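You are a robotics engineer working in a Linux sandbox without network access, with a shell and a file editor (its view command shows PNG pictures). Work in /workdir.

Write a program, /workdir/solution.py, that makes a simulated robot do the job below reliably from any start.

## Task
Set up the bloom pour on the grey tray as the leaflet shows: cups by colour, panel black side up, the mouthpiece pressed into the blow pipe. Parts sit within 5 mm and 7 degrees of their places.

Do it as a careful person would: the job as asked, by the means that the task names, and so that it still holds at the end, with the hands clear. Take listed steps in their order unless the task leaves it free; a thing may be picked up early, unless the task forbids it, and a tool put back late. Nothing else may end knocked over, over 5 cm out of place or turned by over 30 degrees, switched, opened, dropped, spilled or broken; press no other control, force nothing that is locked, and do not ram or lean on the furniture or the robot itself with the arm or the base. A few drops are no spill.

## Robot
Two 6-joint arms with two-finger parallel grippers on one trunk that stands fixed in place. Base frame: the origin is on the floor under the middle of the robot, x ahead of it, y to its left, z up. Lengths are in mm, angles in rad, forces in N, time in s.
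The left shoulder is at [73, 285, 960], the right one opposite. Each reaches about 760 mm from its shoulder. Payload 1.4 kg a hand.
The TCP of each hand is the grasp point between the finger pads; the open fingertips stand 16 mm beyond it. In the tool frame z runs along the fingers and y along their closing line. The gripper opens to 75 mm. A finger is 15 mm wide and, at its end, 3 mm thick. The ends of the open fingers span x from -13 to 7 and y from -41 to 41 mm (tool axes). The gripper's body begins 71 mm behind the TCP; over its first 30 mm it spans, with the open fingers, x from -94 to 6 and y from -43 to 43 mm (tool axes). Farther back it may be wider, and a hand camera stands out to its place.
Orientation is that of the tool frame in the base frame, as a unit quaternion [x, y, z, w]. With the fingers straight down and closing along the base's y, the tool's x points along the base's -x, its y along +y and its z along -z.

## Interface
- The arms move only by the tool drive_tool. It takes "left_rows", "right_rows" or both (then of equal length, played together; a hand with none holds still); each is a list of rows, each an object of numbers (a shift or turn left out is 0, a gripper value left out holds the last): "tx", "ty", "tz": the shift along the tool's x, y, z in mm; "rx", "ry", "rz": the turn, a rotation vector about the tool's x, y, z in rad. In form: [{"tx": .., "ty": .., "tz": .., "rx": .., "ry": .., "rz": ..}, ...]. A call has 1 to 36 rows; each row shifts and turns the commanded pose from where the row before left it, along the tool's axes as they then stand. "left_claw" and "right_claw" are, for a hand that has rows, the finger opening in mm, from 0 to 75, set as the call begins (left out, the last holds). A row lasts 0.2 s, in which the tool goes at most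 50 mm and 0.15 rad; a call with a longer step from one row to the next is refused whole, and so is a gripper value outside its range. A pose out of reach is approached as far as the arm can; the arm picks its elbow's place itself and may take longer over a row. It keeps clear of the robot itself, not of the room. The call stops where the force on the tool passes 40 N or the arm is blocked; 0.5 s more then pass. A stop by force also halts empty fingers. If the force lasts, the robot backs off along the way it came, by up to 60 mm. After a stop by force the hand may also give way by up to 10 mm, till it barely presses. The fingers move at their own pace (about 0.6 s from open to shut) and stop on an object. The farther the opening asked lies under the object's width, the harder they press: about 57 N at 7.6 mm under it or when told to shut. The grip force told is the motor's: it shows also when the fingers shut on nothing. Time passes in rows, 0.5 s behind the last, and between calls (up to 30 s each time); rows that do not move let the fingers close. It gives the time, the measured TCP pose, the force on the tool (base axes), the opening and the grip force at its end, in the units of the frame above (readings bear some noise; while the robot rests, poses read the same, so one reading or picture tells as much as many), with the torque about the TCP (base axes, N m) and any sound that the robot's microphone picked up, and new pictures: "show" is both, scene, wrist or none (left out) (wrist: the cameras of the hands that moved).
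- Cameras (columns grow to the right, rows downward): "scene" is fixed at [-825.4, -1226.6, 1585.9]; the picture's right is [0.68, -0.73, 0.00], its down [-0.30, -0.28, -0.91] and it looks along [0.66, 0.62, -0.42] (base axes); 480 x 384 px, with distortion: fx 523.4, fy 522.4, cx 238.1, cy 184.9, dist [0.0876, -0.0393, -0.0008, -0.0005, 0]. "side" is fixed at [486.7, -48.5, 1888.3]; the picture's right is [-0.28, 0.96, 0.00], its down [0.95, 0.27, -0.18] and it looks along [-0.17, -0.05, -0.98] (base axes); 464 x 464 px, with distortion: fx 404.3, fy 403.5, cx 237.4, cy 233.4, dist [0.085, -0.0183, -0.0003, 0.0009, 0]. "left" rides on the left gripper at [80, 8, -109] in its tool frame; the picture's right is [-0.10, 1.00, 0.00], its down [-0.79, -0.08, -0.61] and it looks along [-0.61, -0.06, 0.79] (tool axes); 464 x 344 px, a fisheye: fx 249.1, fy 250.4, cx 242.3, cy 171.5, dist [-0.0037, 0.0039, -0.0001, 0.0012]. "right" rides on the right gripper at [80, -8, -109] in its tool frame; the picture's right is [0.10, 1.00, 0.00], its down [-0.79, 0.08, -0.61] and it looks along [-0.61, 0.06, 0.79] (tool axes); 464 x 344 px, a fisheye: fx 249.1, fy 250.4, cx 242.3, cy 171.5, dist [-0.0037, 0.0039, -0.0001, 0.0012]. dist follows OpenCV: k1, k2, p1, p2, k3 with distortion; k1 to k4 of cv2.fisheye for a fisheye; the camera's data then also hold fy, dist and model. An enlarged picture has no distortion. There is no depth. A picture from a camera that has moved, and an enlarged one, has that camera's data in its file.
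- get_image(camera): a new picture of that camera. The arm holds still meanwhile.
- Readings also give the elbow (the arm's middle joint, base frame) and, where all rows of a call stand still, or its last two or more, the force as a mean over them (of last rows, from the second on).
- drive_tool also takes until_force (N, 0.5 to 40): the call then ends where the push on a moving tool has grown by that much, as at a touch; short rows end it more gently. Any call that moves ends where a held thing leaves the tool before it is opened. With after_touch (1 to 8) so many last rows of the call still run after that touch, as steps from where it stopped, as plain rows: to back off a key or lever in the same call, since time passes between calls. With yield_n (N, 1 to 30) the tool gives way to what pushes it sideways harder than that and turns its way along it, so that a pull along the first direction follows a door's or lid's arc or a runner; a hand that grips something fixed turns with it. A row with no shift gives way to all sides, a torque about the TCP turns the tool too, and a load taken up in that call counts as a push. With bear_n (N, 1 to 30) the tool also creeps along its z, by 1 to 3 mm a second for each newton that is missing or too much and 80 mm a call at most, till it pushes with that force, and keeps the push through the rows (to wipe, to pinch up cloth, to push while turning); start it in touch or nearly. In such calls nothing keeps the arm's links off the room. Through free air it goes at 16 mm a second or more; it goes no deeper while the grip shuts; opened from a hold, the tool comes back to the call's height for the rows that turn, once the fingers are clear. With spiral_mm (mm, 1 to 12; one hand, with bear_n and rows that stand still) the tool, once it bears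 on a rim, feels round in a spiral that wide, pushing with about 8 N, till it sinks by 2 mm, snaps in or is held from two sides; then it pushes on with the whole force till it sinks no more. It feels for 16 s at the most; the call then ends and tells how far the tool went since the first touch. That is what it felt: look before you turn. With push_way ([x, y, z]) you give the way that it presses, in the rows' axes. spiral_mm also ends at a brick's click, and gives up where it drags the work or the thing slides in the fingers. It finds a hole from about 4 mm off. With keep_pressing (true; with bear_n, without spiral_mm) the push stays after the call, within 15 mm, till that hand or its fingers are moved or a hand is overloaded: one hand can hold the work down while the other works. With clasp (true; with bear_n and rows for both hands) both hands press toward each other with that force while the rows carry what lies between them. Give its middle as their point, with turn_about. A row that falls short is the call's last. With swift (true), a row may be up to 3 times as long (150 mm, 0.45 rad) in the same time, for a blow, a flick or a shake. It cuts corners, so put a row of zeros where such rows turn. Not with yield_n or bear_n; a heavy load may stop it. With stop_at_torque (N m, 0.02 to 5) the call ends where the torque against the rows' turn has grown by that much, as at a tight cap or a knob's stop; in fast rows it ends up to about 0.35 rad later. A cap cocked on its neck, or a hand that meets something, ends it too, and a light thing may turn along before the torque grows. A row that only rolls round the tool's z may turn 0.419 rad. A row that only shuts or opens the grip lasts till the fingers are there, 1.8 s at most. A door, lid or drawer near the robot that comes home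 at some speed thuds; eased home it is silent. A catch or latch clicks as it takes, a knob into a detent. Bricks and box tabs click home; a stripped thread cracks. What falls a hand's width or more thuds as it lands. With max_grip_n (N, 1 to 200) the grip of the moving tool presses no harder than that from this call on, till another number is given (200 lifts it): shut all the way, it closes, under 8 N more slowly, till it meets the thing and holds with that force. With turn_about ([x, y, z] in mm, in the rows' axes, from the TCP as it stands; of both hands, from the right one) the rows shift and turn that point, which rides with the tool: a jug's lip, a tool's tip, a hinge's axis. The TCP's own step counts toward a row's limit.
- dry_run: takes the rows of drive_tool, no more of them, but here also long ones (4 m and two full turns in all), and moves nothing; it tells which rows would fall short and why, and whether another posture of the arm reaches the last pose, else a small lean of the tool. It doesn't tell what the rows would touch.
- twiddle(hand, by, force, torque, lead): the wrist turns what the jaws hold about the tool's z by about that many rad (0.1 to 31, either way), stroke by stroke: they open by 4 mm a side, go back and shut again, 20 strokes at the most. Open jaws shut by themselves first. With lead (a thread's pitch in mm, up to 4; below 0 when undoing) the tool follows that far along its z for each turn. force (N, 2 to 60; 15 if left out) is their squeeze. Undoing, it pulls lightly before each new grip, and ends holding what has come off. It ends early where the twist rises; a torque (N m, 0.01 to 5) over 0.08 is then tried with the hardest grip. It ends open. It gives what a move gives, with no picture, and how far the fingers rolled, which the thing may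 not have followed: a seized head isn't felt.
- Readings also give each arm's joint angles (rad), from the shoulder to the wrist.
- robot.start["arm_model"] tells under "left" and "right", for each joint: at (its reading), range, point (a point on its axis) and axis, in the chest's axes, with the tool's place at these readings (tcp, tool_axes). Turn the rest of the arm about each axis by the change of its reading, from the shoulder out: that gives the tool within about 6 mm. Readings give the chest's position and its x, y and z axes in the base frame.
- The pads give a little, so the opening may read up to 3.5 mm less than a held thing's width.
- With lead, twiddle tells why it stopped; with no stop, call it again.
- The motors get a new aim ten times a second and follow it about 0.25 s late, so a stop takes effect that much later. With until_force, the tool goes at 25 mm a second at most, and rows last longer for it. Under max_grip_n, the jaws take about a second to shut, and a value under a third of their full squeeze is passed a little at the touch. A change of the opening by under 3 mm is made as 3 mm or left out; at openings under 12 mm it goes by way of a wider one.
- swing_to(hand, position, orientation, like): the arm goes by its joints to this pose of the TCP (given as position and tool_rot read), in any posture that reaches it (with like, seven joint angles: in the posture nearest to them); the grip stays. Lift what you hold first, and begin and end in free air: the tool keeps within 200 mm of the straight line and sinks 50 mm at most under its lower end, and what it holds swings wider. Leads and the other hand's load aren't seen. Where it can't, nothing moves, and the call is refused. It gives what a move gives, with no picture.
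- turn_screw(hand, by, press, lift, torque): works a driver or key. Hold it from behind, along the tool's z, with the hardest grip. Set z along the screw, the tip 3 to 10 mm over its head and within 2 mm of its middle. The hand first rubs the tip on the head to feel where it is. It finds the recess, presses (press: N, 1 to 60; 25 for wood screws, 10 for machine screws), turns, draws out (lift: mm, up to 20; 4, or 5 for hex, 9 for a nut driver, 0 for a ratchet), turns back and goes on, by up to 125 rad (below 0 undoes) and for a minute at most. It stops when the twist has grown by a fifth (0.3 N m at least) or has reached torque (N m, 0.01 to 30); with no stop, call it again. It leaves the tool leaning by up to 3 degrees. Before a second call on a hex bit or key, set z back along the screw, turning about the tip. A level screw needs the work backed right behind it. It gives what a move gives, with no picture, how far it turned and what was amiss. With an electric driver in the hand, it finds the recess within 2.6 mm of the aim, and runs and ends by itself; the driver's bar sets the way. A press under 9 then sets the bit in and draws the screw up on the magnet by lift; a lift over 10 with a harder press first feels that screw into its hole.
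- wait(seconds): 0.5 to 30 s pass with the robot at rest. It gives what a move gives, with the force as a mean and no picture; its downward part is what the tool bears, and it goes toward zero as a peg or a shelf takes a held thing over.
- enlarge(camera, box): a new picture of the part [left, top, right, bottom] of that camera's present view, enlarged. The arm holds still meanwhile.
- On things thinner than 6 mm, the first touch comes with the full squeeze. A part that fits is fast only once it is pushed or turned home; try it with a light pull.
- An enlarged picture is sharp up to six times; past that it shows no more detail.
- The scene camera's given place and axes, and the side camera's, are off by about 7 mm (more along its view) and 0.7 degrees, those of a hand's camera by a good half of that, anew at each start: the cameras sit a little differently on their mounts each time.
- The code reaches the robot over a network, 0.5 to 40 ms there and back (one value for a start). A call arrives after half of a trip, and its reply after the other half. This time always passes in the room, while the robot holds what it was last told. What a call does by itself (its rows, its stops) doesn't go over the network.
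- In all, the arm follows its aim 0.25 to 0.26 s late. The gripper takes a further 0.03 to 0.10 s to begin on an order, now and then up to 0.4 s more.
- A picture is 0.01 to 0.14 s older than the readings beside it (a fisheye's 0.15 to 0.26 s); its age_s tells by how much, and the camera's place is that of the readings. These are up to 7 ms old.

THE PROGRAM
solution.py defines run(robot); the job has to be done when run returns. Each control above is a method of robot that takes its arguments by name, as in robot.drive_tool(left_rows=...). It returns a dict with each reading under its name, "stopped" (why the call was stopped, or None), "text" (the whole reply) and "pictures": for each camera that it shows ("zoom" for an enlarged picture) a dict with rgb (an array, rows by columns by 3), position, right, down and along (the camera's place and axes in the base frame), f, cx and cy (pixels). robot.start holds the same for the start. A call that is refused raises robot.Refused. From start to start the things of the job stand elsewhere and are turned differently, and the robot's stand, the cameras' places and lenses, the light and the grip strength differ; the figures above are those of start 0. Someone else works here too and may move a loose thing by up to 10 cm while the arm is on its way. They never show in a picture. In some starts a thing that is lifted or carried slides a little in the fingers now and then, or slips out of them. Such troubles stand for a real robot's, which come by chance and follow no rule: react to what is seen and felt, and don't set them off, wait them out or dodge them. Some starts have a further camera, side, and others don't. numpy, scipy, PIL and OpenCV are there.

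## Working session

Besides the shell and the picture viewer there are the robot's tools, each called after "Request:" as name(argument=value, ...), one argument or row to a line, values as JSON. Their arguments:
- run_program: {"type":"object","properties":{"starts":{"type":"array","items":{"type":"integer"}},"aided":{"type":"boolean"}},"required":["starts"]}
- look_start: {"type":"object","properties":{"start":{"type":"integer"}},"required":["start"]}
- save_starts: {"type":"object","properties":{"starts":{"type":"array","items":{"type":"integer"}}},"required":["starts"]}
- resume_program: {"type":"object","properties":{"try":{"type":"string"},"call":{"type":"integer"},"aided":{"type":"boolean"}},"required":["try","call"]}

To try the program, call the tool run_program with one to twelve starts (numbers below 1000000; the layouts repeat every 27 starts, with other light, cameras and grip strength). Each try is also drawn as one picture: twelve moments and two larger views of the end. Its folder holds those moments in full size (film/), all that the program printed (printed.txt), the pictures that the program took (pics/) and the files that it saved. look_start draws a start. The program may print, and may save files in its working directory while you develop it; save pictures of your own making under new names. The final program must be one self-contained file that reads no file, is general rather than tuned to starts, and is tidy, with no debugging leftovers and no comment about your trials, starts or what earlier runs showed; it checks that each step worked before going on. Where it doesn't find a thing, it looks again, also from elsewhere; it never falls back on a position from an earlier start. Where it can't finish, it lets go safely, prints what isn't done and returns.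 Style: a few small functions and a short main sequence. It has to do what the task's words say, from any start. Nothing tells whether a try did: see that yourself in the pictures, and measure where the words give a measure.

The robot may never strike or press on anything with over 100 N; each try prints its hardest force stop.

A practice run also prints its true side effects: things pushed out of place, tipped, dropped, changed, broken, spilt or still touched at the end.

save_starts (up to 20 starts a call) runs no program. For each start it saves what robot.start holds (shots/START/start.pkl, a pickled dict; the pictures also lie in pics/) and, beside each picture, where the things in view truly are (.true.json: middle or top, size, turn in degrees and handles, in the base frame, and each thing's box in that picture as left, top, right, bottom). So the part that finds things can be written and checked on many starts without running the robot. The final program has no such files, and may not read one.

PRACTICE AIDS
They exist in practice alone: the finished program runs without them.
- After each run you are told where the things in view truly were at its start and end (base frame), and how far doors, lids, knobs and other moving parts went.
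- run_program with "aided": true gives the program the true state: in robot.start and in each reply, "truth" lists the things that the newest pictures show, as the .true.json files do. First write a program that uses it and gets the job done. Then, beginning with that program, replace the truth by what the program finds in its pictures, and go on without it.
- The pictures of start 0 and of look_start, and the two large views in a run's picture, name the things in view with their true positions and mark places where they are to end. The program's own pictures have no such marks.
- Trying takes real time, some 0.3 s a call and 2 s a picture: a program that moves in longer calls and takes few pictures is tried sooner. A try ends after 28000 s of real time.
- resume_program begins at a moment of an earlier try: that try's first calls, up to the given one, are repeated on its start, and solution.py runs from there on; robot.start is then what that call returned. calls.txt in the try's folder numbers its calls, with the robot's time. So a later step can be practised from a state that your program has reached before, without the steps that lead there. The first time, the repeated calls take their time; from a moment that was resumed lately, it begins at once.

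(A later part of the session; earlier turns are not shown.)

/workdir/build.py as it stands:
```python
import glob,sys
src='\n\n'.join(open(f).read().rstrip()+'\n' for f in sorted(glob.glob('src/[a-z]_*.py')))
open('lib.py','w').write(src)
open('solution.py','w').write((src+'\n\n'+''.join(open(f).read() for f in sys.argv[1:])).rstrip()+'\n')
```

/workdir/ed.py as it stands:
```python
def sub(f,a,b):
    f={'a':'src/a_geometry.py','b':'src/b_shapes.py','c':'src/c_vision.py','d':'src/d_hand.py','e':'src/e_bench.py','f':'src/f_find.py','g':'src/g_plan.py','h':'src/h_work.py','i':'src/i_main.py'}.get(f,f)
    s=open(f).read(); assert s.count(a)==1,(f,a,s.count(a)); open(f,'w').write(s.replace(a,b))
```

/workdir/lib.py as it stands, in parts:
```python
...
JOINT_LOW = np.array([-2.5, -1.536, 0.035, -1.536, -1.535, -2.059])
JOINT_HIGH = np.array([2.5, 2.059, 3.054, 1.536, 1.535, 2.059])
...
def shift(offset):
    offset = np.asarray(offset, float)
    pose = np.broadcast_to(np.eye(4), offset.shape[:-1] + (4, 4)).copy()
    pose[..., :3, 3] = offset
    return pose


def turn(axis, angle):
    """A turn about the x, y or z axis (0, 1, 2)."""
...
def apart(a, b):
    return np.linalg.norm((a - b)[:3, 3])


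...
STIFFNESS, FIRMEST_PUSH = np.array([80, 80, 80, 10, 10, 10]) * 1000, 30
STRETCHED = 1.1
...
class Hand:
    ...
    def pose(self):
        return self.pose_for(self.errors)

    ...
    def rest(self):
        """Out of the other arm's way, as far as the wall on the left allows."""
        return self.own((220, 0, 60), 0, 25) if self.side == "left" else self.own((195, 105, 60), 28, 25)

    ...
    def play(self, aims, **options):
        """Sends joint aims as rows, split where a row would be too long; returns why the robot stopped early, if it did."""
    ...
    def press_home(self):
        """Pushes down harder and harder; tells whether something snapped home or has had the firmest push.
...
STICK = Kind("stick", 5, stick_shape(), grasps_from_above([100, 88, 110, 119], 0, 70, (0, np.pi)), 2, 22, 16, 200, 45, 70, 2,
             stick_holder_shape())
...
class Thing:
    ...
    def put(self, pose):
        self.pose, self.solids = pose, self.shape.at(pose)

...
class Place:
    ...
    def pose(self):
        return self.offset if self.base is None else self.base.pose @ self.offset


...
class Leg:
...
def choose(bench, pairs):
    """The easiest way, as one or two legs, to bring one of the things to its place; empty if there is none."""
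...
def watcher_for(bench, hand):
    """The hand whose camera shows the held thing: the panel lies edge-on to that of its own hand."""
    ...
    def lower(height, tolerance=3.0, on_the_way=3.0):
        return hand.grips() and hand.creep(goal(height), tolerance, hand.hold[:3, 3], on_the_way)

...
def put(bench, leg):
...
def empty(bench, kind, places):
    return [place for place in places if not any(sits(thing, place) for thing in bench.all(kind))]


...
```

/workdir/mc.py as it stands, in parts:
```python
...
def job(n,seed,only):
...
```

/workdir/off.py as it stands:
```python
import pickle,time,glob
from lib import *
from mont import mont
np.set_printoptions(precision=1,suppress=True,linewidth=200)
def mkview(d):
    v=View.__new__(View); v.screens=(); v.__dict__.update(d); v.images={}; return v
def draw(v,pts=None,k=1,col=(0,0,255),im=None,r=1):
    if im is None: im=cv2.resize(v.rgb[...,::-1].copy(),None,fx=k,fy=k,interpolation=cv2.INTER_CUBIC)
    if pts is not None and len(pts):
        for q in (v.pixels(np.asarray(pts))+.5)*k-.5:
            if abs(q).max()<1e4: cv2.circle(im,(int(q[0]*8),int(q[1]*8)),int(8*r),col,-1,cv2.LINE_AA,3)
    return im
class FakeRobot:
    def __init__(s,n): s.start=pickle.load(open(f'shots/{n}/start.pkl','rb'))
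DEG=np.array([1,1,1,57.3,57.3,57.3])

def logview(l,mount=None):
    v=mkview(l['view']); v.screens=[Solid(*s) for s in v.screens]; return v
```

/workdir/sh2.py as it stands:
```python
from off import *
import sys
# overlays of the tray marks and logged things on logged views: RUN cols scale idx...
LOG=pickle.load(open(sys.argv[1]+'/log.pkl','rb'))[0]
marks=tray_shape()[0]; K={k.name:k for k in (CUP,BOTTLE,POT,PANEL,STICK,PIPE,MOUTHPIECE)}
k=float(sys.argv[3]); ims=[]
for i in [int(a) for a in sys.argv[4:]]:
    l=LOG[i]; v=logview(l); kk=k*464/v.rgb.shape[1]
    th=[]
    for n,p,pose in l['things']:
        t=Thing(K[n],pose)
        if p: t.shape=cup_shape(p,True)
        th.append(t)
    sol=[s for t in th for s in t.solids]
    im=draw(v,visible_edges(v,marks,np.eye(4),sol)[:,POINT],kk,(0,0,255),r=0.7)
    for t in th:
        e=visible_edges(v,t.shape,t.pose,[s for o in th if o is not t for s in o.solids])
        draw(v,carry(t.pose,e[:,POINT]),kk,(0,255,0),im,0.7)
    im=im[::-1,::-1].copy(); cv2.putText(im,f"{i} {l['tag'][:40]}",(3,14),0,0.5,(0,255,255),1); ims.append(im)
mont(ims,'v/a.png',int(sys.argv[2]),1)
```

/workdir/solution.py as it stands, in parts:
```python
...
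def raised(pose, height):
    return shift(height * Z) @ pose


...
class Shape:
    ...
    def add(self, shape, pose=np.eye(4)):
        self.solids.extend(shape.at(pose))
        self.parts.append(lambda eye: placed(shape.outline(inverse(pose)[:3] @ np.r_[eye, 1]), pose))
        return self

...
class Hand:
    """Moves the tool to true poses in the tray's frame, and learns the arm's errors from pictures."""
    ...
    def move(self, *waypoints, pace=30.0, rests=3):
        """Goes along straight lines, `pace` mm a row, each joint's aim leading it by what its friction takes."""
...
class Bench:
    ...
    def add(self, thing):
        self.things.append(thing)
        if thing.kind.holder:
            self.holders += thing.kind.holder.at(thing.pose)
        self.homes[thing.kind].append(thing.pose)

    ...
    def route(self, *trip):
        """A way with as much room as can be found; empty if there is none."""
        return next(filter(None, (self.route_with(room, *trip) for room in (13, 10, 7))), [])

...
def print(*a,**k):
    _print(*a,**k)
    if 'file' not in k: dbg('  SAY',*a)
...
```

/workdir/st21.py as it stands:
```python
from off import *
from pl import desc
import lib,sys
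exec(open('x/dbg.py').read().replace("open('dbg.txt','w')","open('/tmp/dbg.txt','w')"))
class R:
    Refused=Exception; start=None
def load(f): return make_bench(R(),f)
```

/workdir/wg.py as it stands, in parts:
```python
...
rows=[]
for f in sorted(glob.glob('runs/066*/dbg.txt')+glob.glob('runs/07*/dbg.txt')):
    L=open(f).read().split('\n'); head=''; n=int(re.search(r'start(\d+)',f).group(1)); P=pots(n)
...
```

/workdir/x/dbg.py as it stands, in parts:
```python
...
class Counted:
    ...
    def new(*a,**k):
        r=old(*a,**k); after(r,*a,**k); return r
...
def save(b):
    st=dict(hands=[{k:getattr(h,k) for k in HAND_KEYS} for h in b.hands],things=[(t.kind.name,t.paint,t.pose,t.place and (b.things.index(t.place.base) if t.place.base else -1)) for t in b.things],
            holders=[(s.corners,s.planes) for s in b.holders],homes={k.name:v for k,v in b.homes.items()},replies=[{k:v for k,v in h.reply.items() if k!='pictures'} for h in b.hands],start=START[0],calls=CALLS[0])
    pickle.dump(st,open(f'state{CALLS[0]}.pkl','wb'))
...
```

```bash
cd /workdir; cp -r src bak/src_0215; python build.py; cp lib.py lib_old.py; cat > e3.py <<'E'
from ed import sub
# the snap is remembered, whichever call it is heard in
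sub('d','''        self.held, self.hold = None, None
''','''        self.held, self.hold, self.snapped = None, None, False
''')
sub('d','''        """Takes in the new joint readings; a link trails its motor by the backlash."""
''','''        """Takes in the new joint readings and sounds; a link trails its motor by the backlash."""
        self.snapped |= "snap" in self.reply["text"]
''')
sub('d','''            if "snap" in self.reply["text"]:
                snapped_at = force
''','''            if self.snapped:
                snapped_at = min(snapped_at, force)
''')
sub('d','return snapped_at < np.inf or force == FIRMEST_PUSH','return self.snapped or force == FIRMEST_PUSH')
sub('h','''        if place.snaps and lower(5) and hand.press_home():
''','''        if place.snaps and (lower(5) or hand.snapped) and hand.press_home():
''')
sub('h','''    watcher = watcher_for(bench, hand)
    is_down''','''    watcher, hand.snapped = watcher_for(bench, hand), False
    is_down''')
# slow near the stretch
sub('d','''        """Goes along straight lines, `pace` mm a row, each joint's aim leading it by what its friction takes."""''',
'''        """Goes along straight lines, `pace` mm a row, each joint's aim leading it by what its friction takes.

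        A nearly stretched elbow has to turn far for a short way, so it is given more rows and more time to come to rest.
        """''')
sub('d','''        lead, aims = self.aim - self.angles, []
''','''        lead, aims = self.aim - self.angles, [self.aim]
''')
sub('d','''            aims.append(np.clip(angles + lead, JOINT_LOW, JOINT_HIGH))
        stopped = self.play(aims + aims[-1:] * rests)
''','''            count = 1 + int(abs(angles[2] - before[2]) / 0.06) if min(angles[2], before[2]) < STRETCHED else 1
            aims.extend(np.linspace(aims[-1], np.clip(angles + lead, JOINT_LOW, JOINT_HIGH), count + 1)[1:])
        stopped = self.play(aims[1:] + aims[-1:] * rests * (2 if path[-1, 2] < STRETCHED else 1))
''')
sub('h','''    Sticks go to the hardest place first and pots to the innermost, since each one hems in its neighbours.''',
'''    Sticks go first to the place farthest from their holders and pots to the innermost, since each one hems in its neighbours.''')
sub('h','''        ways = [choose(bench, [(thing, place) for thing in free]) for place in empty(bench, kind, places)]
        return max(filter(None, ways), key=total, default=[])
''','''        in_turn = sorted(empty(bench, kind, places), key=lambda place: -apart(place.pose, bench.homes[STICK][0]))
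        return next(filter(None, (choose(bench, [(thing, place) for thing in free]) for place in in_turn)), [])
''')
E
python e3.py; python build.py; cat > mc2.py <<'E'
import mc,sys,numpy as np
from mc import *
old=mc.sim
def sim(b,p,rng):
    s=old(b,p,rng); t=p.thing
    if t.kind is STICK and p.place.base:
        t.put(p.place.pose@shift(47*Z)@shift((rng.uniform(-2,2),0,0))@turn(1,rng.uniform(-.08,.08))@turn(0,rng.uniform(-.04,.04))@turn(2,rng.uniform(-.08,.08))@shift(-47*Z))
    return s
mc.sim=sim
for a in sys.argv[1:]:
    n,seed=map(int,a.split(':')); mc.job(n,seed,'stick')
E
i=0; for a in "26:0 1:2 6:1 0:0 1:5" "26:1 1:0 6:2 2:0 26:4" "26:2 1:1 7:0 6:3 1:4" "26:3 6:0 3:0 1:3 26:5"; do i=$((i+1)); (OMP_NUM_THREADS=1 timeout 110 python mc2.py $a > /tmp/m2_$i.txt 2>&1 &) ; done; sleep 1; while pgrep -f mc2.py >/dev/null; do sleep 1; done; cat /tmp/m2_*.txt | sort -n | cut -c1-260
```

```text
0 0 (0, 0) t10 stick -315>126:r[6+4 y-0 p50 h100] -356>63:r[6+4 y-0 p30 h100] -274>0:r[4+4 y-0 p20 h119] -233>-63:r[4+4 y-0 p20 h119] -192>-126:r[3+4 y-0 p10 h100]
1 0 (100, 150) t20 stick -192>126:l[9+14 y-0 p50 h88s] -233>63:l[5+11 y-0 p60 h119s] -315>0:r[5+10 y-0 p70 h119s] -274>-63:r[3+7 y-0 p60 h88s] -356>-126:r[6+7 y-0 p50 h100s]
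1 1 (100, 150) t19 stick -192>126:l[9+11 y-0 p50 h88s] -233>63:l[5+10 y-0 p60 h119s] -315>0:r[5+10 y-0 p70 h119s] -274>-63:r[3+7 y-0 p60 h88s] -356>-126:r[6+7 y-0 p50 h100s]
1 2 (100, 150) t17 stick -192>0:l[6+5 y-0 p50 h100] 0>126:l[5+8 y-94 p31 h88s] -233>63:l[5+17 y-0 p60 h119s] -315>0:r[5+10 y-0 p70 h119s] -274>-63:r[3+5 y-0 p60 h88] -356>-126:r[6+7 y-0 p50 h100s]
1 3 (100, 150) t18 stick -192>0:l[6+5 y-0 p50 h100] 2>126:l[10+9 y-94 p27 h88s] -233>-192:r[4+4 y-0 p40 h119] -192>63:l[5+10 y0 p50 h110s] -315>0:r[5+9 y-0 p70 h119] -274>-63:r[3+5 y-0 p60 h88] -356>-126:r[6+7 y-0 p50 h100s]
1 4 (100, 150) t17 stick -192>126:l[9+16 y-0 p50 h88s] -233>63:l[5+12 y-0 p60 h119s] -315>0:r[5+10 y-0 p70 h119s] -274>-63:r[3+7 y-0 p60 h88s] -356>-126:r[6+7 y-0 p50 h100s]
1 5 (100, 150) t13 stick -192>126:l[9+16 y-0 p50 h88s] -233>63:l[5+12 y-0 p60 h119s] -315>0:r[5+10 y-0 p70 h119s] -274>-63:r[3+7 y-0 p60 h88s] -356>-126:r[6+7 y-0 p50 h100s]
2 0 (0, 50) t11 stick -192>126:l[5+4 y-0 p50 h110] -315>63:r[4+5 y-0 p40 h119] -274>0:r[4+4 y-0 p30 h119] -233>-63:r[3+4 y-0 p20 h100] -356>-126:r[3+4 y-0 p10 h100]
3 0 (50, 0) t8 stick -274>126:r[6+5 y-0 p60 h100] -315>63:r[6+4 y-0 p50 h100] -233>0:r[4+4 y-0 p40 h119] -192>-63:r[3+4 y-0 p20 h88] -356>-126:r[3+4 y-0 p10 h100]
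6 0 (100, 100) t15 stick -192>126:l[9+9 y-0 p60 h88s] -315>63:r[5+10 y-0 p70 h119s] -233>0:r[5+7 y-0 p70 h119] -274>-63:r[3+4 y-0 p60 h88] -356>-126:r[6+4 y-0 p50 h100]
6 1 (100, 100) t15 stick -192>126:l[8+10 y-0 p60 h88s] -315>63:r[5+12 y-0 p70 h119s] -233>0:r[5+7 y-0 p70 h119] -274>-63:r[3+4 y-0 p60 h88] -356>-126:r[6+7 y-0 p50 h100s]
6 2 (100, 100) t15 stick -192>126:l[9+9 y-0 p60 h88s] -315>63:r[5+10 y-0 p70 h119s] -233>0:r[5+7 y-0 p70 h119] -274>-63:r[3+4 y-0 p60 h88] -356>-126:r[6+5 y-0 p50 h100]
6 3 (100, 100) t13 stick -192>126:l[9+14 y-0 p60 h88s] -315>63:r[5+10 y-0 p70 h119s] -233>0:r[5+7 y-0 p70 h119] -274>-63:r[3+4 y-0 p60 h88] -356>-126:r[6+6 y-0 p50 h100]
7 0 (50, 50) t8 stick -192>126:l[9+4 y-0 p60 h88] -315>63:r[6+6 y-0 p50 h100] -356>0:r[5+4 y-0 p40 h88] -233>-63:r[4+4 y-0 p40 h119] -274>-126:r[3+4 y-0 p20 h100]
26 0 (100, 50) t11 stick -192>126:l[8+8 y-0 p70 h88s] -315>63:r[5+7 y-0 p70 h119] -233>0:r[6+6 y-0 p60 h100] -274>-63:r[3+4 y-0 p60 h88] -356>-126:r[6+4 y-0 p50 h100]
26 1 (100, 50) t5 stick -192>126:l[6+7 y-0 p70 h88s] -233>63:r[5+7 y-0 p70 h119] -274>0:r[6+6 y-0 p60 h100] -315>-63:r[6+5 y-0 p50 h100] -356>-126:r[6+4 y-0 p50 h100]
26 2 (100, 50) t5 stick -192>126:l[5+8 y-0 p70 h88s] -315>63:r[5+7 y-0 p70 h119] -233>0:r[6+5 y-0 p60 h100] -274>-63:r[3+5 y-0 p50 h100] -356>-126:r[6+4 y-0 p50 h100]
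26 3 (100, 50) t5 stick -192>126:l[5+8 y-0 p70 h88s] -274>63:r[5+7 y-0 p70 h119] -233>0:r[3+8 y-0 p50 h88s] -315>-63:r[6+7 y-0 p50 h100] -356>-126:r[6+4 y-0 p50 h100]
26 4 (100, 50) t10 stick -192>126:l[10+8 y-0 p70 h88s] -315>63:r[5+7 y-0 p70 h119] -233>0:r[6+6 y-0 p60 h100] -274>-63:r[3+5 y-0 p50 h88] -356>-126:r[6+4 y-0 p50 h100]
26 5 (100, 50) t11 stick -192>126:l[9+7 y-0 p70 h88s] -315>63:r[5+7 y-0 p70 h119] -233>0:r[6+6 y-0 p60 h100] -274>-63:r[3+4 y-0 p60 h88] -356>-126:r[6+4 y-0 p50 h100]
```

```bash
cd /workdir; nproc; free -g | head -2; ls -d runs/* | sed 's/_start.*//' | sort | uniq -c | awk '$1>4'; for r in $(ls -d runs/* | sed 's/_start.*//' | sort | uniq -c | awk '$1>4{print $2}' | tail -3); do for d in ${r}_start*; do echo $d $(stat -c %w $d | cut -c12-19) $(stat -c %y $d/film.png | cut -c12-19) $(tail -1 $d/printed.txt | cut -c1-40); done; done
```

```text
2
               total        used        free      shared  buff/cache   available
Mem:               3           0           3           0           0           3
      6 runs/013
      5 runs/026
runs/013_start0 05:54:40 00:00:00 82 67.0
runs/013_start1 05:54:41 00:00:00 85 73.2
runs/013_start2 05:55:17 00:00:00 80 62.6
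runs/013_start3 05:54:39 00:00:00 81 66.4
runs/013_start7 05:55:16 00:00:00 77 60.2
runs/013_start8 05:54:42 00:00:00 80 65.7
runs/026_start2 07:25:34 00:00:00 KeyError('left_position')
runs/026_start3 07:25:33 00:00:00 KeyError('left_position')
runs/026_start6 07:25:34 00:00:00 KeyError('left_position')
runs/026_start7 07:25:32 00:00:00 KeyError('left_position')
runs/026_start9 07:25:57 00:00:00 Trouble('the left arm was stopped: out o
```

```bash
cd /workdir; python sh2.py runs/081_start17 3 1 79 81 83 84 85 87; sed -n '215,335p' src/f_find.py; sed -n '/^class Fit/,/^def best_fit/p' src/c_vision.py
```

```text
    views = [view for hand in bench.hands for view in explore(bench, hand)]
    tiles = grid_offsets(4 * TILE, 10 * TILE, TILE)
    beside_tray = tiles[np.abs(tiles[:, 1]) > 150]
    for y in (380, 230, 300, 80, None):
        if find_things(bench, views, beside_tray if y == 380 else tiles):
            name_cups(bench, views)
            bench.unexplored = []
            return
        for hand in bench.hands if y else ():
            for x in (-100, 100):
                views.append(look_over(bench, hand, (x, y * hand.sign), 70, views))
            bench.park(hand)
    raise Trouble("not found: " + ", ".join(kind.name for kind in KINDS if len(bench.all(kind)) < kind.count))


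# ---------------------------------------------------------------- keeping track of the parts

def outline_points(thing):
    return carry(thing.pose, thing.kind.skin)


def follow_holder(bench, views, stick):
    """A stick's own outline tells little of its turn, but the holder that it stands in does."""
    foot = carry(stick.pose, [15 * Z])
    others = [solid for solid in bench.solids() if solid.distance(foot)[0] > 0 or solid in stick.solids]
    fit = best_fit(views, STICK.holder, upright(stick.pose), doubt((2.5, 2.5, 1), (0.3, 0.3, 6)), others)
    if fit.good:
        stick.put(upright(fit.pose))


def refit(bench, views, thing):
    """Measures a resting thing anew, near where it was; returns the fit."""
    others, wobble = bench.solids(thing) + bench.fixtures, max(thing.kind.wobble, 0.4 * np.degrees(lean(thing.pose)))
    if thing.kind is STICK and not (thing.place and thing.place.base):
        follow_holder(bench, views, thing)
    spread = doubt((2.5, 2.5, 1), (wobble, wobble, 0.7 if thing.kind is STICK else 5))
    fit = best_fit(views, thing.shape, thing.pose, spread, others)
    if fit.good and thing.kind is CUP and not (thing.steady and thing.place):
        turned = with_slot_found(views, fit.pose, others)
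        fit = Fit(views, thing.shape, turned, doubt(1, (0.2, 0.2, 4)), others)
    if fit.good:
        thing.put(fit.pose)
        thing.steady = True
    return fit


def measure_hold(bench, views, hand):
    """Measures how the thing sits in the fingers.

    It can slide along the pads and swing about their line, which shows only as long as its foot is in the picture.
    """
    thing = hand.held
    squeeze = np.diag([1, 0.95 if thing.kind is POT else 1, 1, 1])
    shape = Shape().add(thing.shape, squeeze @ hand.hold)
    free = 1 if hand.sees(hand.hold[:3, 3]) else 0.1
    spread = doubt(3, 1.2) if thing.kind is PANEL else doubt((1.5 * free, 0.6, 1.5 * free), (0.8, 2.5 * free, 1))
    fit = best_fit(views, shape, hand.pose, spread, bench.solids(thing) + bench.fixtures)
    if fit.good:
        hand.hold = inverse(hand.pose) @ fit.pose @ hand.hold
        thing.put(hand.pose @ hand.hold)
    return fit


def fit_in_place(bench, views, thing):
    spread = doubt(1.5, (thing.kind.wobble, thing.kind.wobble, 0.5))
    return best_fit(views, thing.shape, thing.pose, spread, bench.solids(thing) + bench.fixtures)


def is_gone(bench, views, thing):
    return fit_in_place(bench, views, thing).refuted


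def gone_things(bench, hand, view, things, more_looks):
    """Which of the things are no longer where they stood; the hand goes to look at those that the view does not show."""
    views = [view]
    while True:
        fits = {thing: fit_in_place(bench, views[-1:], thing) for thing in things}
        gone, things = [thing for thing in things if fits[thing].refuted], [thing for thing in things if not fits[thing].good]
        if gone or not things or len(views) > more_looks:
            return gone
        try:
            go_to_see(bench, hand, np.vstack([outline_points(thing) for thing in things]), 300, views, *things)
        except NoWay:
            return []
        views += look(bench, hand)


def sightings(bench, views, thing, within):
    """The pose, if any, where the views show the thing standing, up to so far (mm) from where it was."""
    tiles = grid_offsets(4 * TILE, 10 * TILE, TILE)
    tiles[:, 2] = np.where(over_tray(tiles), PANEL_PLACE[2] if thing.kind is PANEL else FLOOR, thing.kind.level)
    near = tiles[np.linalg.norm((tiles - thing.pose[:3, 3])[:, :2], axis=1) < within]
    return search(bench, views, thing.kind, cup_shape(thing.paint) if thing.paint else thing.kind.sought, near, 1, thing)


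def found_at(bench, views, thing, pose, sighted=False):
    last = thing.pose
    thing.put(pose)
    if refit(bench, views, thing).good and (thing.kind is not STICK or apart(thing.pose, pose) < 7) or sighted:
        thing.place = thing.place if pose is last else None
        return True
    thing.put(last)
    return False


def relocate(bench, thing, *hints):
    """Looks for a thing that was not seen where it should be: there and around first, then all over the board."""
    spot, views, thing.steady = thing.pose[:3, 3] * (1, 1, 0), [], False
    bench.unexplored = [Solid(box(spot - (130, 130, 0), spot + (130, 130, thing.kind.level + np.ptp(thing.kind.corners[:, 2]))))]
    hands = sorted(bench.hands, key=lambda hand: -hand.sign * spot[1])
    looks = [(hands[0], spot)] * 3 + [(hand, (x, y * hand.sign)) for hand in hands for y in (300, 60) for x in (-70, 70)]
    for count, (hand, at) in enumerate(looks):
        bench.park(bench.other(hand))
        views.append(look_over(bench, hand, at, 100, views, thing))
        within = 170 if count < 3 else 1000
        if (any(found_at(bench, views, thing, pose) for pose in hints or [thing.pose])
                or count and any(found_at(bench, views, thing, pose, True) for pose in sightings(bench, views, thing, within))
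                or count == 2 and thing.place and not is_gone(bench, views, thing)):
            bench.unexplored = []
            return
    raise Lost(f"the {thing} was not found again")
class Fit:
    """Moves a shape from a guessed pose until its outline lies on the edges in the views.

    `doubt` is the covariance of the guess in the shape's frame; `others` are solids that may hide it.
    The result holds the pose, the share of the outline that was seen, and what the edges tell.
    """

    def __init__(self, views, shape, guess, doubt, others=(), spreads=FINE, start=np.zeros(6)):
        self.pose, self.step = guess @ moved_by(start), start
        prior = np.linalg.inv(doubt)
        for count, spread in enumerate(spreads):
            if count % 2 == 0:
                outlines = [visible_edges(view, shape, self.pose, others) for view in views]
            rows = [self.measure(view, edges, guess, spread) for view, edges in zip(views, outlines) if len(edges)]
            if not rows:
                self.expected = self.seen = self.share = 0
                return
            slopes, offsets, found, widths = (np.concatenate(part) for part in zip(*rows))
            offsets = offsets + slopes @ self.step
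            for _ in range(4):
                trust = found / (1 + ((offsets - slopes @ self.step) / widths) ** 2) ** 2
                weighted = slopes.T * trust / (1 + 3 * widths ** 2)
                self.weight, self.pull = weighted @ slopes, weighted @ offsets
                self.step = np.linalg.solve(self.weight + prior, self.pull)
            self.pose = guess @ moved_by(self.step)
        self.expected, self.seen = len(trust), int((trust > 0.25).sum())
        self.share = self.seen / self.expected

    @property
    def good(self):
        return self.seen > 20 and self.share > 0.5

    @property
    def refuted(self):
        return self.expected > 70 and self.share < 0.35

    def measure(self, view, edges, guess, spread):
        points = carry(self.pose, edges[:, POINT])
        width = max(1.0, spread * view.scale(points))
        offsets, found, across = view.find_edges(placed(edges, self.pose), width)
        nudged = guess @ moved_by(self.step + 1e-4 * np.eye(6))
        slopes = ((view.pixels(carry(nudged, edges[:, POINT])) - view.pixels(points)) * across).sum(-1).T / 1e-4
        return slopes, offsets, found, np.full(len(edges), 0.7 * width)


def doubt(shifts, turns):
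    """A covariance from standard deviations in mm and degrees."""
    return np.diag(np.r_[np.broadcast_to(shifts, 3), np.radians(np.broadcast_to(turns, 3))] ** 2)


def match_scores(view, edges, blur, offsets=np.zeros((1, 3))):
    """How well placed edges match the picture, summed over each set of edges or for each offset; `blur` in px."""
    across = blur * view.trace(edges)[1]
    pixels = view.pixels(edges[..., POINT] + offsets[:, None])
    step, drift = (contrast(view.colours(pixels - way, blur) - view.colours(pixels + way, blur), edges[..., TONE])
                   for way in (across, across[..., ::-1] * (1, -1)))
    return ((step - np.abs(drift)) / (np.hypot(step, drift) + 8) * view.holds(pixels)).sum(-1)


def pose_scores(views, shape, pose, steps, others, grain):
    """How well the shape matches at each step from the pose, judged with a blur of `grain` mm."""
    scores = np.zeros(len(steps))
    for view in views:
        edges = visible_edges(view, shape, pose, others)
        if len(edges):
            sparse = edges[::len(edges) // 90 + 1]
            blur = max(1.2, round(grain * view.scale(carry(pose, sparse[:, POINT]))))
            scores += match_scores(view, placed(sparse, pose @ moved_by(steps)), blur) * len(edges) / len(sparse)
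    return scores


def best_fit(views, shape, guess, spread, others):
```

View /workdir/v/a.png

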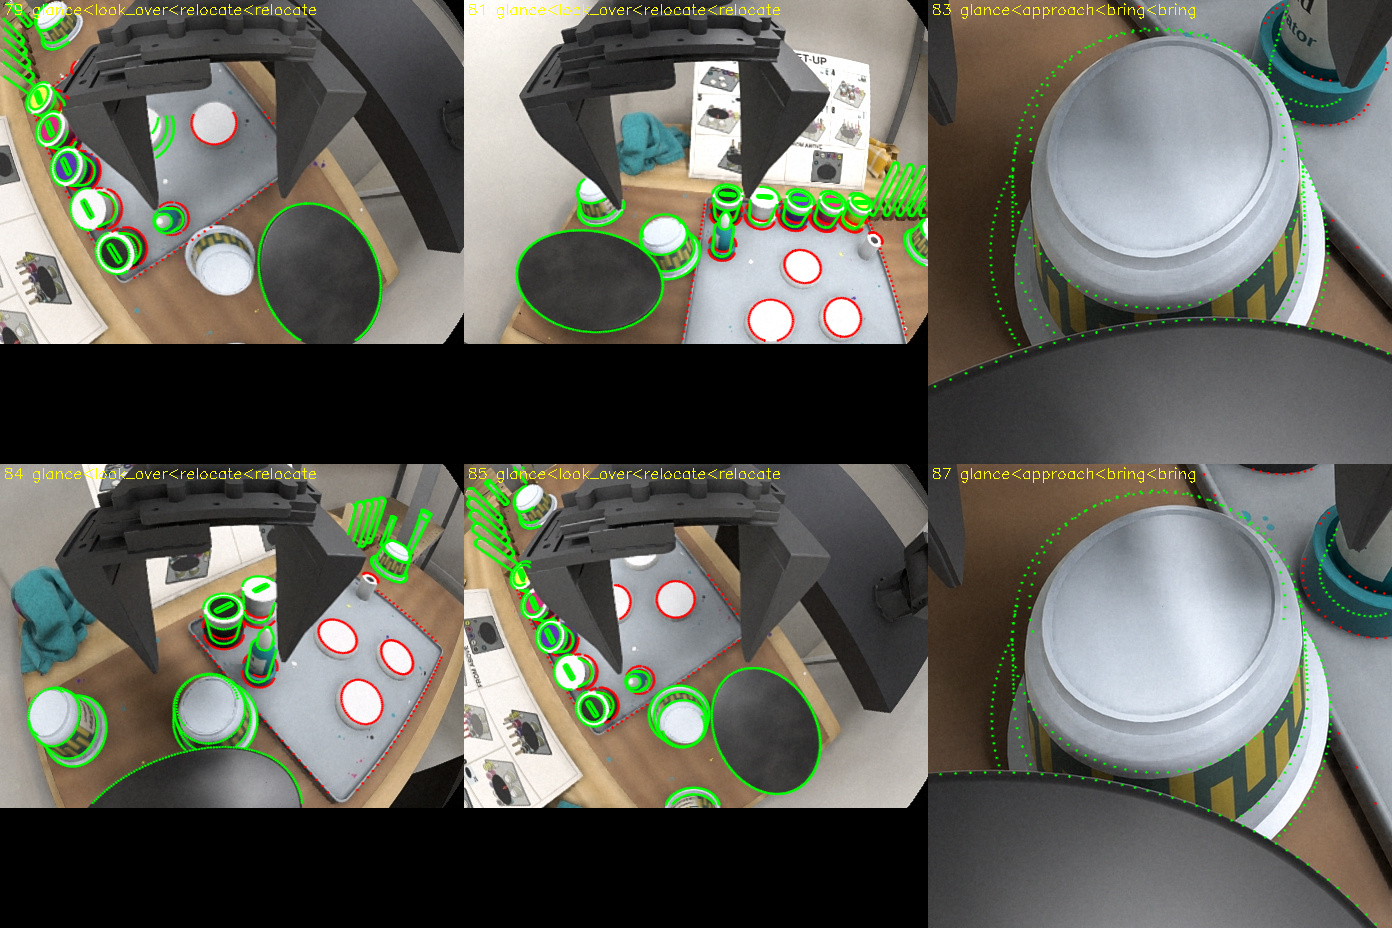

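```bash
cd /workdir; python build.py; cp solution.py bak/plain_0220.py; python - <<'E'
import ast,builtins,re
src=open('solution.py').read(); t=ast.parse(src)
defined=set(dir(builtins))
for n in ast.walk(t):
    if isinstance(n,(ast.FunctionDef,ast.ClassDef)): defined.add(n.name)
    elif isinstance(n,ast.Name) and isinstance(n.ctx,ast.Store): defined.add(n.id)
    elif isinstance(n,ast.arg): defined.add(n.arg)
    elif isinstance(n,ast.alias): defined.add((n.asname or n.name).split('.')[0])
    elif isinstance(n,ast.ExceptHandler) and n.name: defined.add(n.name)
used={n.id for n in ast.walk(t) if isinstance(n,ast.Name) and isinstance(n.ctx,ast.Load)}|{n.attr for n in ast.walk(t) if isinstance(n,ast.Attribute)}
print('undefined',{n.id for n in ast.walk(t) if isinstance(n,ast.Name)}-defined)
print('unused',[n.name for n in ast.walk(t) if isinstance(n,(ast.FunctionDef,ast.ClassDef)) and n.name not in used and not n.name.startswith('__')])
print('open(' in src, len(src.split('\n')))
E
head -24 solution.py; python - <<'E'
# exercise the changed move() against a stand-in robot
import sys; sys.path.insert(0,'/workdir')
from st21 import *
b=load('/workdir/runs/082_start26/state873.pkl'); h=b.hands[0]
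seen=[]
h.play=lambda aims,**k: seen.append(np.array(aims))
q=np.array([77,1194,681,1281,-707,-1503])/1000; a=h.angles; h.angles=q; goal=h.pose; h.angles=a
way=b.route(h,h.pose,goal,75); Hand.move(h,*way); A=seen[0]; print(len(A),(A[:,2]*1000).round())
Hand.move(h,raised(h.pose,20),rests=0); print(len(seen[1]))
E
```

```text
undefined set()
unused ['run']
False 2029
"""Sets up the bloom pour on the grey tray, in the order of the leaflet.

All places are in the tray's frame: origin on the board under the tray's middle, x towards
the row of rings, z up; lengths in mm. The hands' cameras find the tray and the parts by
fitting their outlines to the pictures, and every picture also corrects the arm's model.
"""
import contextlib
import copy
import itertools
from dataclasses import dataclass, replace

import cv2
import numpy as np
from scipy.optimize import linear_sum_assignment
from scipy.sparse import csr_array
from scipy.sparse.csgraph import dijkstra
from scipy.spatial import ConvexHull, KDTree
from scipy.spatial.transform import Rotation


class Trouble(Exception):
    """A step did not work out."""


29 [2076. 2091. 2095. 2055. 2033. 1996. 1946. 1879. 1796. 1695. 1574. 1429. 1250. 1192. 1135. 1077. 1019.  960.  900.  841.  781.  722.  662.  662.  662.  662.  662.  662.  662.]
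1
```

Request:
run_program(
  starts=[31,32,34,35],
)

```text
start 31: the program ran to its end; ended at 1970 s after 1995 calls; force stops 0; side effects: none; picture: runs/083_start31/film.png
truly, at the start (base frame, mm): stand pot middle [542.0, 387.0, 759.0], turned -130.0 degrees; stand pot middle [542.0, 512.0, 759.0], turned 180.0 degrees; primed oval panel middle [367.0, 452.0, 787.0], turned -90.0 degrees; mixing stick middle [583.0, -45.0, 794.0], turned 0.0 degrees; lidded black paint cup middle [392.0, -158.0, 754.0], turned -90.0 degrees; lidded white paint cup middle [295.0, -242.0, 754.0], turned 81.0 degrees; stand pot middle [487.0, -150.0, 759.0], turned -80.0 degrees; lidded pink paint cup middle [317.0, -158.0, 754.0], turned -90.0 degrees; mixing stick middle [583.0, -168.0, 794.0], turned 0.0 degrees; mixing stick middle [583.0, -86.0, 794.0], turned 0.0 degrees; lidded yellow paint cup middle [317.0, -78.0, 754.0], turned -90.0 degrees; mixing stick middle [583.0, -209.0, 794.0], turned 0.0 degrees; lidded purple paint cup middle [392.0, -78.0, 754.0], turned -90.0 degrees; activator bottle middle [521.0, -65.0, 771.0], turned 91.0 degrees; short blow pipe middle [477.0, -245.0, 802.0], turned 180.0 degrees; mixing stick middle [583.0, -127.0, 794.0], turned 0.0 degrees
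truly, at the end (base frame, mm): stand pot middle [449.0, 145.0, 764.0], turned -84.0 degrees; stand pot middle [360.0, 198.0, 764.0], turned 90.0 degrees; primed oval panel middle [393.0, 148.0, 797.0], turned -92.0 degrees; mixing stick middle [557.0, 270.0, 803.0], turned -86.0 degrees; lidded black paint cup middle [555.0, 273.0, 759.0], turned -86.0 degrees; lidded white paint cup middle [555.0, 211.0, 759.0], turned 91.0 degrees; stand pot middle [360.0, 93.0, 764.0], turned -121.0 degrees; lidded pink paint cup middle [554.0, 83.0, 759.0], turned -90.0 degrees; mixing stick middle [555.0, 86.0, 803.0], turned 90.0 degrees; mixing stick middle [553.0, 208.0, 803.0], turned -88.0 degrees; lidded yellow paint cup middle [555.0, 20.0, 759.0], turned -94.0 degrees; mixing stick middle [553.0, 17.0, 803.0], turned 86.0 degrees; lidded purple paint cup middle [555.0, 147.0, 759.0], turned -93.0 degrees; activator bottle middle [477.0, 276.0, 776.0], turned 132.0 degrees; short blow pipe middle [478.0, 15.0, 807.0], turned -129.0 degrees; mixing stick middle [553.0, 149.0, 803.0], turned 87.0 degrees
the panel was not lifted
the panel was not lifted
The bloom pour is set up.

start 32: the program ran to its end; ended at 1202 s after 944 calls; force stops 0; side effects: bs pot0 broken; picture: runs/083_start32/film.png
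truly, at the start (base frame, mm): stand pot middle [427.0, 244.0, 759.0], turned 14.0 degrees; stand pot middle [442.0, 362.0, 759.0], turned 180.0 degrees; primed oval panel middle [267.0, 302.0, 787.0], turned -90.0 degrees; mixing stick middle [483.0, -195.0, 794.0], turned 0.0 degrees; lidded black paint cup middle [292.0, -308.0, 754.0], turned -90.0 degrees; lidded white paint cup middle [213.0, -409.0, 754.0], turned -137.0 degrees; stand pot middle [387.0, -300.0, 759.0], turned -80.0 degrees; lidded pink paint cup middle [217.0, -308.0, 754.0], turned -90.0 degrees; mixing stick middle [483.0, -318.0, 794.0], turned 0.0 degrees; mixing stick middle [483.0, -236.0, 794.0], turned 0.0 degrees; lidded yellow paint cup middle [217.0, -228.0, 754.0], turned -90.0 degrees; mixing stick middle [483.0, -359.0, 794.0], turned 0.0 degrees; lidded purple paint cup middle [292.0, -228.0, 754.0], turned -90.0 degrees; activator bottle middle [291.0, -404.0, 771.0], turned -168.0 degrees; short blow pipe middle [377.0, -395.0, 802.0], turned 180.0 degrees; mixing stick middle [483.0, -277.0, 794.0], turned 0.0 degrees
truly, at the end (base frame, mm): stand pot middle [349.0, -5.0, 764.0], turned -31.0 degrees; stand pot middle [442.0, 361.0, 759.0], turned -180.0 degrees; primed oval panel middle [267.0, 302.0, 787.0], turned -90.0 degrees; mixing stick middle [484.0, -195.0, 794.0], turned 0.0 degrees; lidded black paint cup middle [453.0, 123.0, 759.0], turned -90.0 degrees; lidded white paint cup middle [455.0, 61.0, 759.0], turned 90.0 degrees; stand pot middle [260.0, -56.0, 764.0], turned -127.0 degrees; lidded pink paint cup middle [453.0, -66.0, 759.0], turned -90.0 degrees; mixing stick middle [484.0, -318.0, 794.0], turned 0.0 degrees; mixing stick middle [484.0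, -236.0, 794.0], turned 0.0 degrees; lidded yellow paint cup middle [455.0, -130.0, 759.0], turned 90.0 degrees; mixing stick middle [484.0, -359.0, 794.0], turned 0.0 degrees; lidded purple paint cup middle [455.0, -3.0, 759.0], turned -90.0 degrees; activator bottle middle [378.0, 124.0, 776.0], turned 109.0 degrees; short blow pipe middle [377.0, -395.0, 802.0], turned 180.0 degrees; mixing stick middle [484.0, -277.0, 794.0], turned 0.0 degrees
the yellow cup was not lifted
things have been moved near the yellow cup
the pot was not lifted
things have been moved near the pot
things have been moved near the pot
things have been moved near the pot
things have been moved near the pot
things have been moved near the pot
things have been moved near the pot
things have been moved near the pot
things have been moved near the pot
things have been moved near the pot
things have been moved near the pot
Giving up: not every pot sits in its place
Not done: pot, panel, stick, pipe, mouthpiece

start 34: the program ran to its end; ended at 1568 s after 1550 calls; force stops 0; side effects: none; picture: runs/083_start34/film.png
truly, at the start (base frame, mm): stand pot middle [492.0, 287.0, 759.0], turned -130.0 degrees; stand pot middle [492.0, 412.0, 759.0], turned 180.0 degrees; primed oval panel middle [317.0, 352.0, 787.0], turned -90.0 degrees; mixing stick middle [533.0, -145.0, 794.0], turned 0.0 degrees; lidded black paint cup middle [342.0, -258.0, 754.0], turned -90.0 degrees; lidded white paint cup middle [241.0, -326.0, 754.0], turned 93.0 degrees; stand pot middle [437.0, -250.0, 759.0], turned -80.0 degrees; lidded pink paint cup middle [267.0, -258.0, 754.0], turned -90.0 degrees; mixing stick middle [533.0, -268.0, 794.0], turned 0.0 degrees; mixing stick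 middle [533.0, -186.0, 794.0], turned 0.0 degrees; lidded yellow paint cup middle [267.0, -178.0, 754.0], turned -90.0 degrees; mixing stick middle [533.0, -309.0, 794.0], turned 0.0 degrees; lidded purple paint cup middle [342.0, -178.0, 754.0], turned -90.0 degrees; activator bottle middle [330.0, -358.0, 771.0], turned 100.0 degrees; short blow pipe middle [427.0, -345.0, 802.0], turned 180.0 degrees; mixing stick middle [533.0, -227.0, 794.0], turned 0.0 degrees
truly, at the end (base frame, mm): stand pot middle [399.0, 46.0, 764.0], turned -172.0 degrees; stand pot middle [311.0, 100.0, 764.0], turned 180.0 degrees; primed oval panel middle [342.0, 49.0, 797.0], turned -90.0 degrees; mixing stick middle [504.0, 170.0, 803.0], turned -90.0 degrees; lidded black paint cup middle [503.0, 173.0, 759.0], turned -90.0 degrees; lidded white paint cup middle [503.0, 109.0, 759.0], turned 86.0 degrees; stand pot middle [309.0, -5.0, 764.0], turned -125.0 degrees; lidded pink paint cup middle [504.0, -16.0, 759.0], turned -90.0 degrees; mixing stick middle [501.0, 113.0, 803.0], turned 86.0 degrees; mixing stick middle [506.0, -14.0, 803.0], turned 90.0 degrees; lidded yellow paint cup middle [503.0, -80.0, 759.0], turned -90.0 degrees; mixing stick middle [503.0, -77.0, 803.0], turned 90.0 degrees; lidded purple paint cup middle [504.0, 46.0, 759.0], turned -90.0 degrees; activator bottle middle [426.0, 175.0, 776.0], turned -176.0 degrees; short blow pipe middle [428.0, -85.0, 807.0], turned -80.0 degrees; mixing stick middle [505.0, 48.0, 803.0], turned 90.0 degrees
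The bloom pour is set up.

start 35: the program ran to its end; ended at 1784 s after 1757 calls; force stops 0; side effects: none; picture: runs/083_start35/film.png
truly, at the start (base frame, mm): stand pot middle [542.0, 337.0, 759.0], turned -130.0 degrees; stand pot middle [542.0, 462.0, 759.0], turned 180.0 degrees; primed oval panel middle [367.0, 402.0, 787.0], turned -90.0 degrees; mixing stick middle [583.0, -95.0, 794.0], turned 0.0 degrees; lidded black paint cup middle [392.0, -208.0, 754.0], turned -90.0 degrees; lidded white paint cup middle [317.0, -288.0, 754.0], turned -90.0 degrees; stand pot middle [487.0, -200.0, 759.0], turned -80.0 degrees; lidded pink paint cup middle [317.0, -208.0, 754.0], turned -90.0 degrees; mixing stick middle [583.0, -218.0, 794.0], turned 0.0 degrees; mixing stick middle [583.0, -136.0, 794.0], turned 0.0 degrees; lidded yellow paint cup middle [317.0, -128.0, 754.0], turned -90.0 degrees; mixing stick middle [583.0, -259.0, 794.0], turned 0.0 degrees; lidded purple paint cup middle [392.0, -128.0, 754.0], turned -90.0 degrees; activator bottle middle [392.0, -288.0, 771.0], turned -90.0 degrees; short blow pipe middle [477.0, -295.0, 802.0], turned 180.0 degrees; mixing stick middle [583.0, -177.0, 794.0], turned 0.0 degrees
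truly, at the end (base frame, mm): stand pot middle [448.0, 96.0, 764.0], turned -82.0 degrees; stand pot middle [361.0, 150.0, 764.0], turned 45.0 degrees; primed oval panel middle [391.0, 97.0, 797.0], turned -90.0 degrees; mixing stick middle [553.0, 223.0, 803.0], turned -87.0 degrees; lidded black paint cup middle [555.0, 222.0, 759.0], turned -87.0 degrees; lidded white paint cup middle [554.0, 161.0, 759.0], turned -88.0 degrees; stand pot middle [360.0, 43.0, 764.0], turned 144.0 degrees; lidded pink paint cup middle [554.0, 33.0, 759.0], turned -90.0 degrees; mixing stick middle [555.0, 31.0, 803.0], turned 90.0 degrees; mixing stick middle [554.0, 158.0, 803.0], turned -88.0 degrees; lidded yellow paint cup middle [555.0, -30.0, 759.0], turned -93.0 degrees; mixing stick middle [553.0, -28.0, 803.0], turned 87.0 degrees; lidded purple paint cup middle [554.0, 96.0, 759.0], turned -91.0 degrees; activator bottle middle [477.0, 225.0, 776.0], turned -88.0 degrees; short blow pipe middle [477.0, -35.0, 807.0], turned -137.0 degrees; mixing stick middle [555.0, 99.0, 803.0], turned 89.0 degrees
The bloom pour is set up.
```

```bash
cd /workdir; ls runs/083_start32; awk '$1>=730 && $1<=900{printf "%s%s", substr($4,1,1), ($4=="get_image"? "[" $1 "]":"")}' runs/083_start32/calls.txt; echo; ls runs/083_start32/pics | grep png | sort -V | tail -12 | tr '\n' ' '; python - <<'E'
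from PIL import Image
ims=[Image.open(f'/workdir/runs/083_start{n}/film.png').crop((0,600,1280,1000)) for n in (31,34,35,32)]
o=Image.new('RGB',(1280,1600))
for i,m in enumerate(ims): o.paste(m,(0,400*i))
o.save('/workdir/v/ends.png')
ims=[Image.open(f'/workdir/runs/{n}/film.png').crop((70,600,570,1000)) for n in ('081_start11','081_start12','081_start25','082_start27','082_start30')]
o=Image.new('RGB',(1500,800))
for i,m in enumerate(ims): o.paste(m,(500*(i%3),400*(i//3)))
o.save('/workdir/v/ends2.png')
E
sed -i "s#glob.glob('runs/07\*/dbg.txt')#glob.glob('runs/07*/dbg.txt')+glob.glob('runs/08*/dbg.txt')#" wg.py; python wg.py | cut -c1-110
```

```text
calls.txt
film
film.png
pics
printed.txt
solution.py
sdddddwwwdwwwddwwwdddddddg[755]eddddg[761]eddddddddddddsdddddddddg[785]edsddg[791]eddddddedsddddwwwdddwwwdwwwwwwwwwwwwsdddddddddg[838]edg[841]dg[843]dsddg[848]edg[851]dg[853]dsddg[858]edg[861]dg[863]dsddg[868]edg[871]dg[873]dsddg[878]edg[881]dg[883]dsddg[888]edg[891]dg[893]dsddg[898]ed
971_left.png 972_zoom.png 974_left.png 976_left.png 981_left.png 982_zoom.png 985_left.png 987_left.png 992_left.png 993_zoom.png 995_left.png 997_left.png 0 081_25 l p0 63.9  +2:0.2 +1:0.4 +2:0.9 +1:1.4
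1 075_33 l p40 63.0  +0:0.8 +2:2.2
1 079_50 l p0 63.0  +2:0.6 +2:1.1 +2:2.1
1 081_11 l p0 63.9  +1:0.2 +1:1.0 +2:1.5 +2:1.6
1 082_27 l p0 64.0  +1:0.2 +2:0.5 +1:1.1
2 082_26 l p40 64.0  +2:1.1 +1:0.8 +2:2.6
7 081_12 l p30 64.0  +1:0.1 +2:0.4 +1:1.6 +2:1.5
9 074_19 l p0 63.0  +1:0.9 +2:1.4 +2:2.4
11 074_16 l p0 62.6  +1:0.1 +2:0.6
11 082_27 l p0 64.0  +2:0.0 +1:0.6 +0:0.1 +1:1.4
13 079_50 l p0 63.0  -0:0.0 +2:1.1 +2:1.6 +2:2.6
16 081_12 l p20 63.7  +1:0.1 +1:0.7 +2:1.5 +1:1.7
17 075_29 r p0 62.7  +1:0.1 +2:1.5 +2:1.6 +1:2.2
18 081_25 r p0 63.9  +1:0.1 +1:0.0 +1:0.3 +2:1.1 +2:1.2
19 077_22 r p0 62.9  +1:0.1 +1:1.1 +1:1.8 +2:2.1
20 079_46 r p0 62.9  +1:0.5 +2:1.2 CRACK -2:1.2 -1:0.2
21 066_14 r p10 64.0  CRACK
21 082_28 r p10 63.9  -0:0.1 +1:0.7 +2:1.9
22 074_14 r p0 63.1  +1:0.7 +0:0.9 +2:1.7 +1:2.2
22 074_19 r p0 63.0  +1:1.0 +1:2.0 +2:2.7
23 074_16 r p0 62.9  +2:0.1 +2:1.0 +1:3.0
28 075_37 l p0 63.1  +1:1.2 +0:1.7 +2:1.9 +2:4.8
29 074_10 l p0 62.9  -1:2.8
40 075_33 r p0 62.8  +2:0.1 +1:0.7 +1:1.8 +1:2.9
42 079_24 l p40 62.8  +1:0.2 +0:1.1 +1:2.0 +2:2.2
42 079_46 l p0 62.6  +1:0.1 +2:1.3 +1:2.0 +2:2.9
45 074_19 l p40 63.0  +2:0.8 +1:1.5 +1:2.4
45 082_26 l p10 64.0  +0:0.1 -0:0.0 +1:0.6 -1:0.5 +2:0.7
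54 081_25 l p0 63.9  -0:0.6 +2:1.1 +1:0.7 +2:1.6 +2:2.3
56 081_17 l p0 64.0  +1:0.0 +1:0.1 +2:1.5 +2:1.4 +2:1.7
56 082_30 l p0 64.0  +1:0.1 +1:0.3 +2:0.7 +2:1.8
65 077_22 l p0 62.9  +1:0.0 +2:1.1 +2:1.7 +2:2.0
68 074_14 l p0 63.1  +2:0.1 +1:1.6 +2:2.3
68 077_20 l p0 62.7  +1:0.5 +2:1.3 +1:2.7
68 081_11 l p0 63.8  +2:0.0 +2:1.2 +2:1.4 +2:1.7
68 082_28 l p0 63.9  +1:0.0 +2:0.1 +1:0.6 +2:1.2 +1:2.1
72 075_29 l p0 62.7  +0:0.0 +0:0.9 +2:2.3
74 074_10 l p30 63.0  +1:0.3 -0:0.9 +2:1.6 +1:2.9
74 074_14 l p30 63.1  +1:0.0 -1:1.0 +2:0.9 +2:2.2
74 075_37 l p30 62.6  +1:0.8 +0:1.8 +2:2.1
74 077_21 l p40 63.0  +1:0.3 +1:0.6 +2:1.7 +2:2.1
75 075_29 l p0 62.7  +2:0.0 +1:0.3 +1:1.9 +2:2.1
75 079_48 l p0 63.0  +1:0.1 +2:0.3 +2:1.7 +2:1.9
76 079_48 l p40 63.0  +1:0.1 +1:0.2 +2:2.6
77 079_24 l p10 62.6  +0:0.0 +1:0.6 +1:2.1
78 082_26 r p10 64.0  -2:0.0 +0:0.4 +2:1.0 +2:1.3 +2:1.3
78 082_30 l p0 64.0  +2:0.0 +1:0.0 +2:0.9 +0:2.1
79 079_48 r p10 63.0  +1:0.1 +2:0.7 +2:1.5 +2:1.8
79 079_50 r p10 62.8  +1:0.0 +2:1.0 +1:1.7 +2:2.2
79 082_30 r p10 63.8  +1:0.0 +1:0.5 +2:1.0
80 075_37 r p10 62.9  +1:0.4 +1:1.4 +2:1.6 +2:1.8
80 077_21 r p10 62.6  +2:1.3 +2:1.9 +2:2.3
80 081_12 r p10 64.0  +1:0.7 +2:1.0 +2:1.7 +0:1.2
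82 077_20 r p10 63.1  +2:0.8 +2:1.2 +2:1.8 +2:2.1
82 079_24 r p10 63.0  +0:0.2 +2:1.1 +0:2.0 +2:3.1
82 082_28 l p40 63.9  +2:0.0 +2:0.9 +0:2.4
83 074_10 r p10 62.9  +1:0.8 +2:0.8 +1:1.9 +2:2.3
83 077_21 l p0 62.6  +1:0.8 +2:1.3 +2:2.3
83 081_11 r p10 63.9  +1:0.0 +0:0.7 +2:0.3 +2:0.8
83 082_27 r p10 63.8  +1:0.1 +2:0.5 +1:0.5 +1:1.5
88 074_16 l p10 62.9  -0:1.1 +2:1.8 +4:2.1
89 077_22 l p10 62.9  +2:0.3 -0:2.8
```

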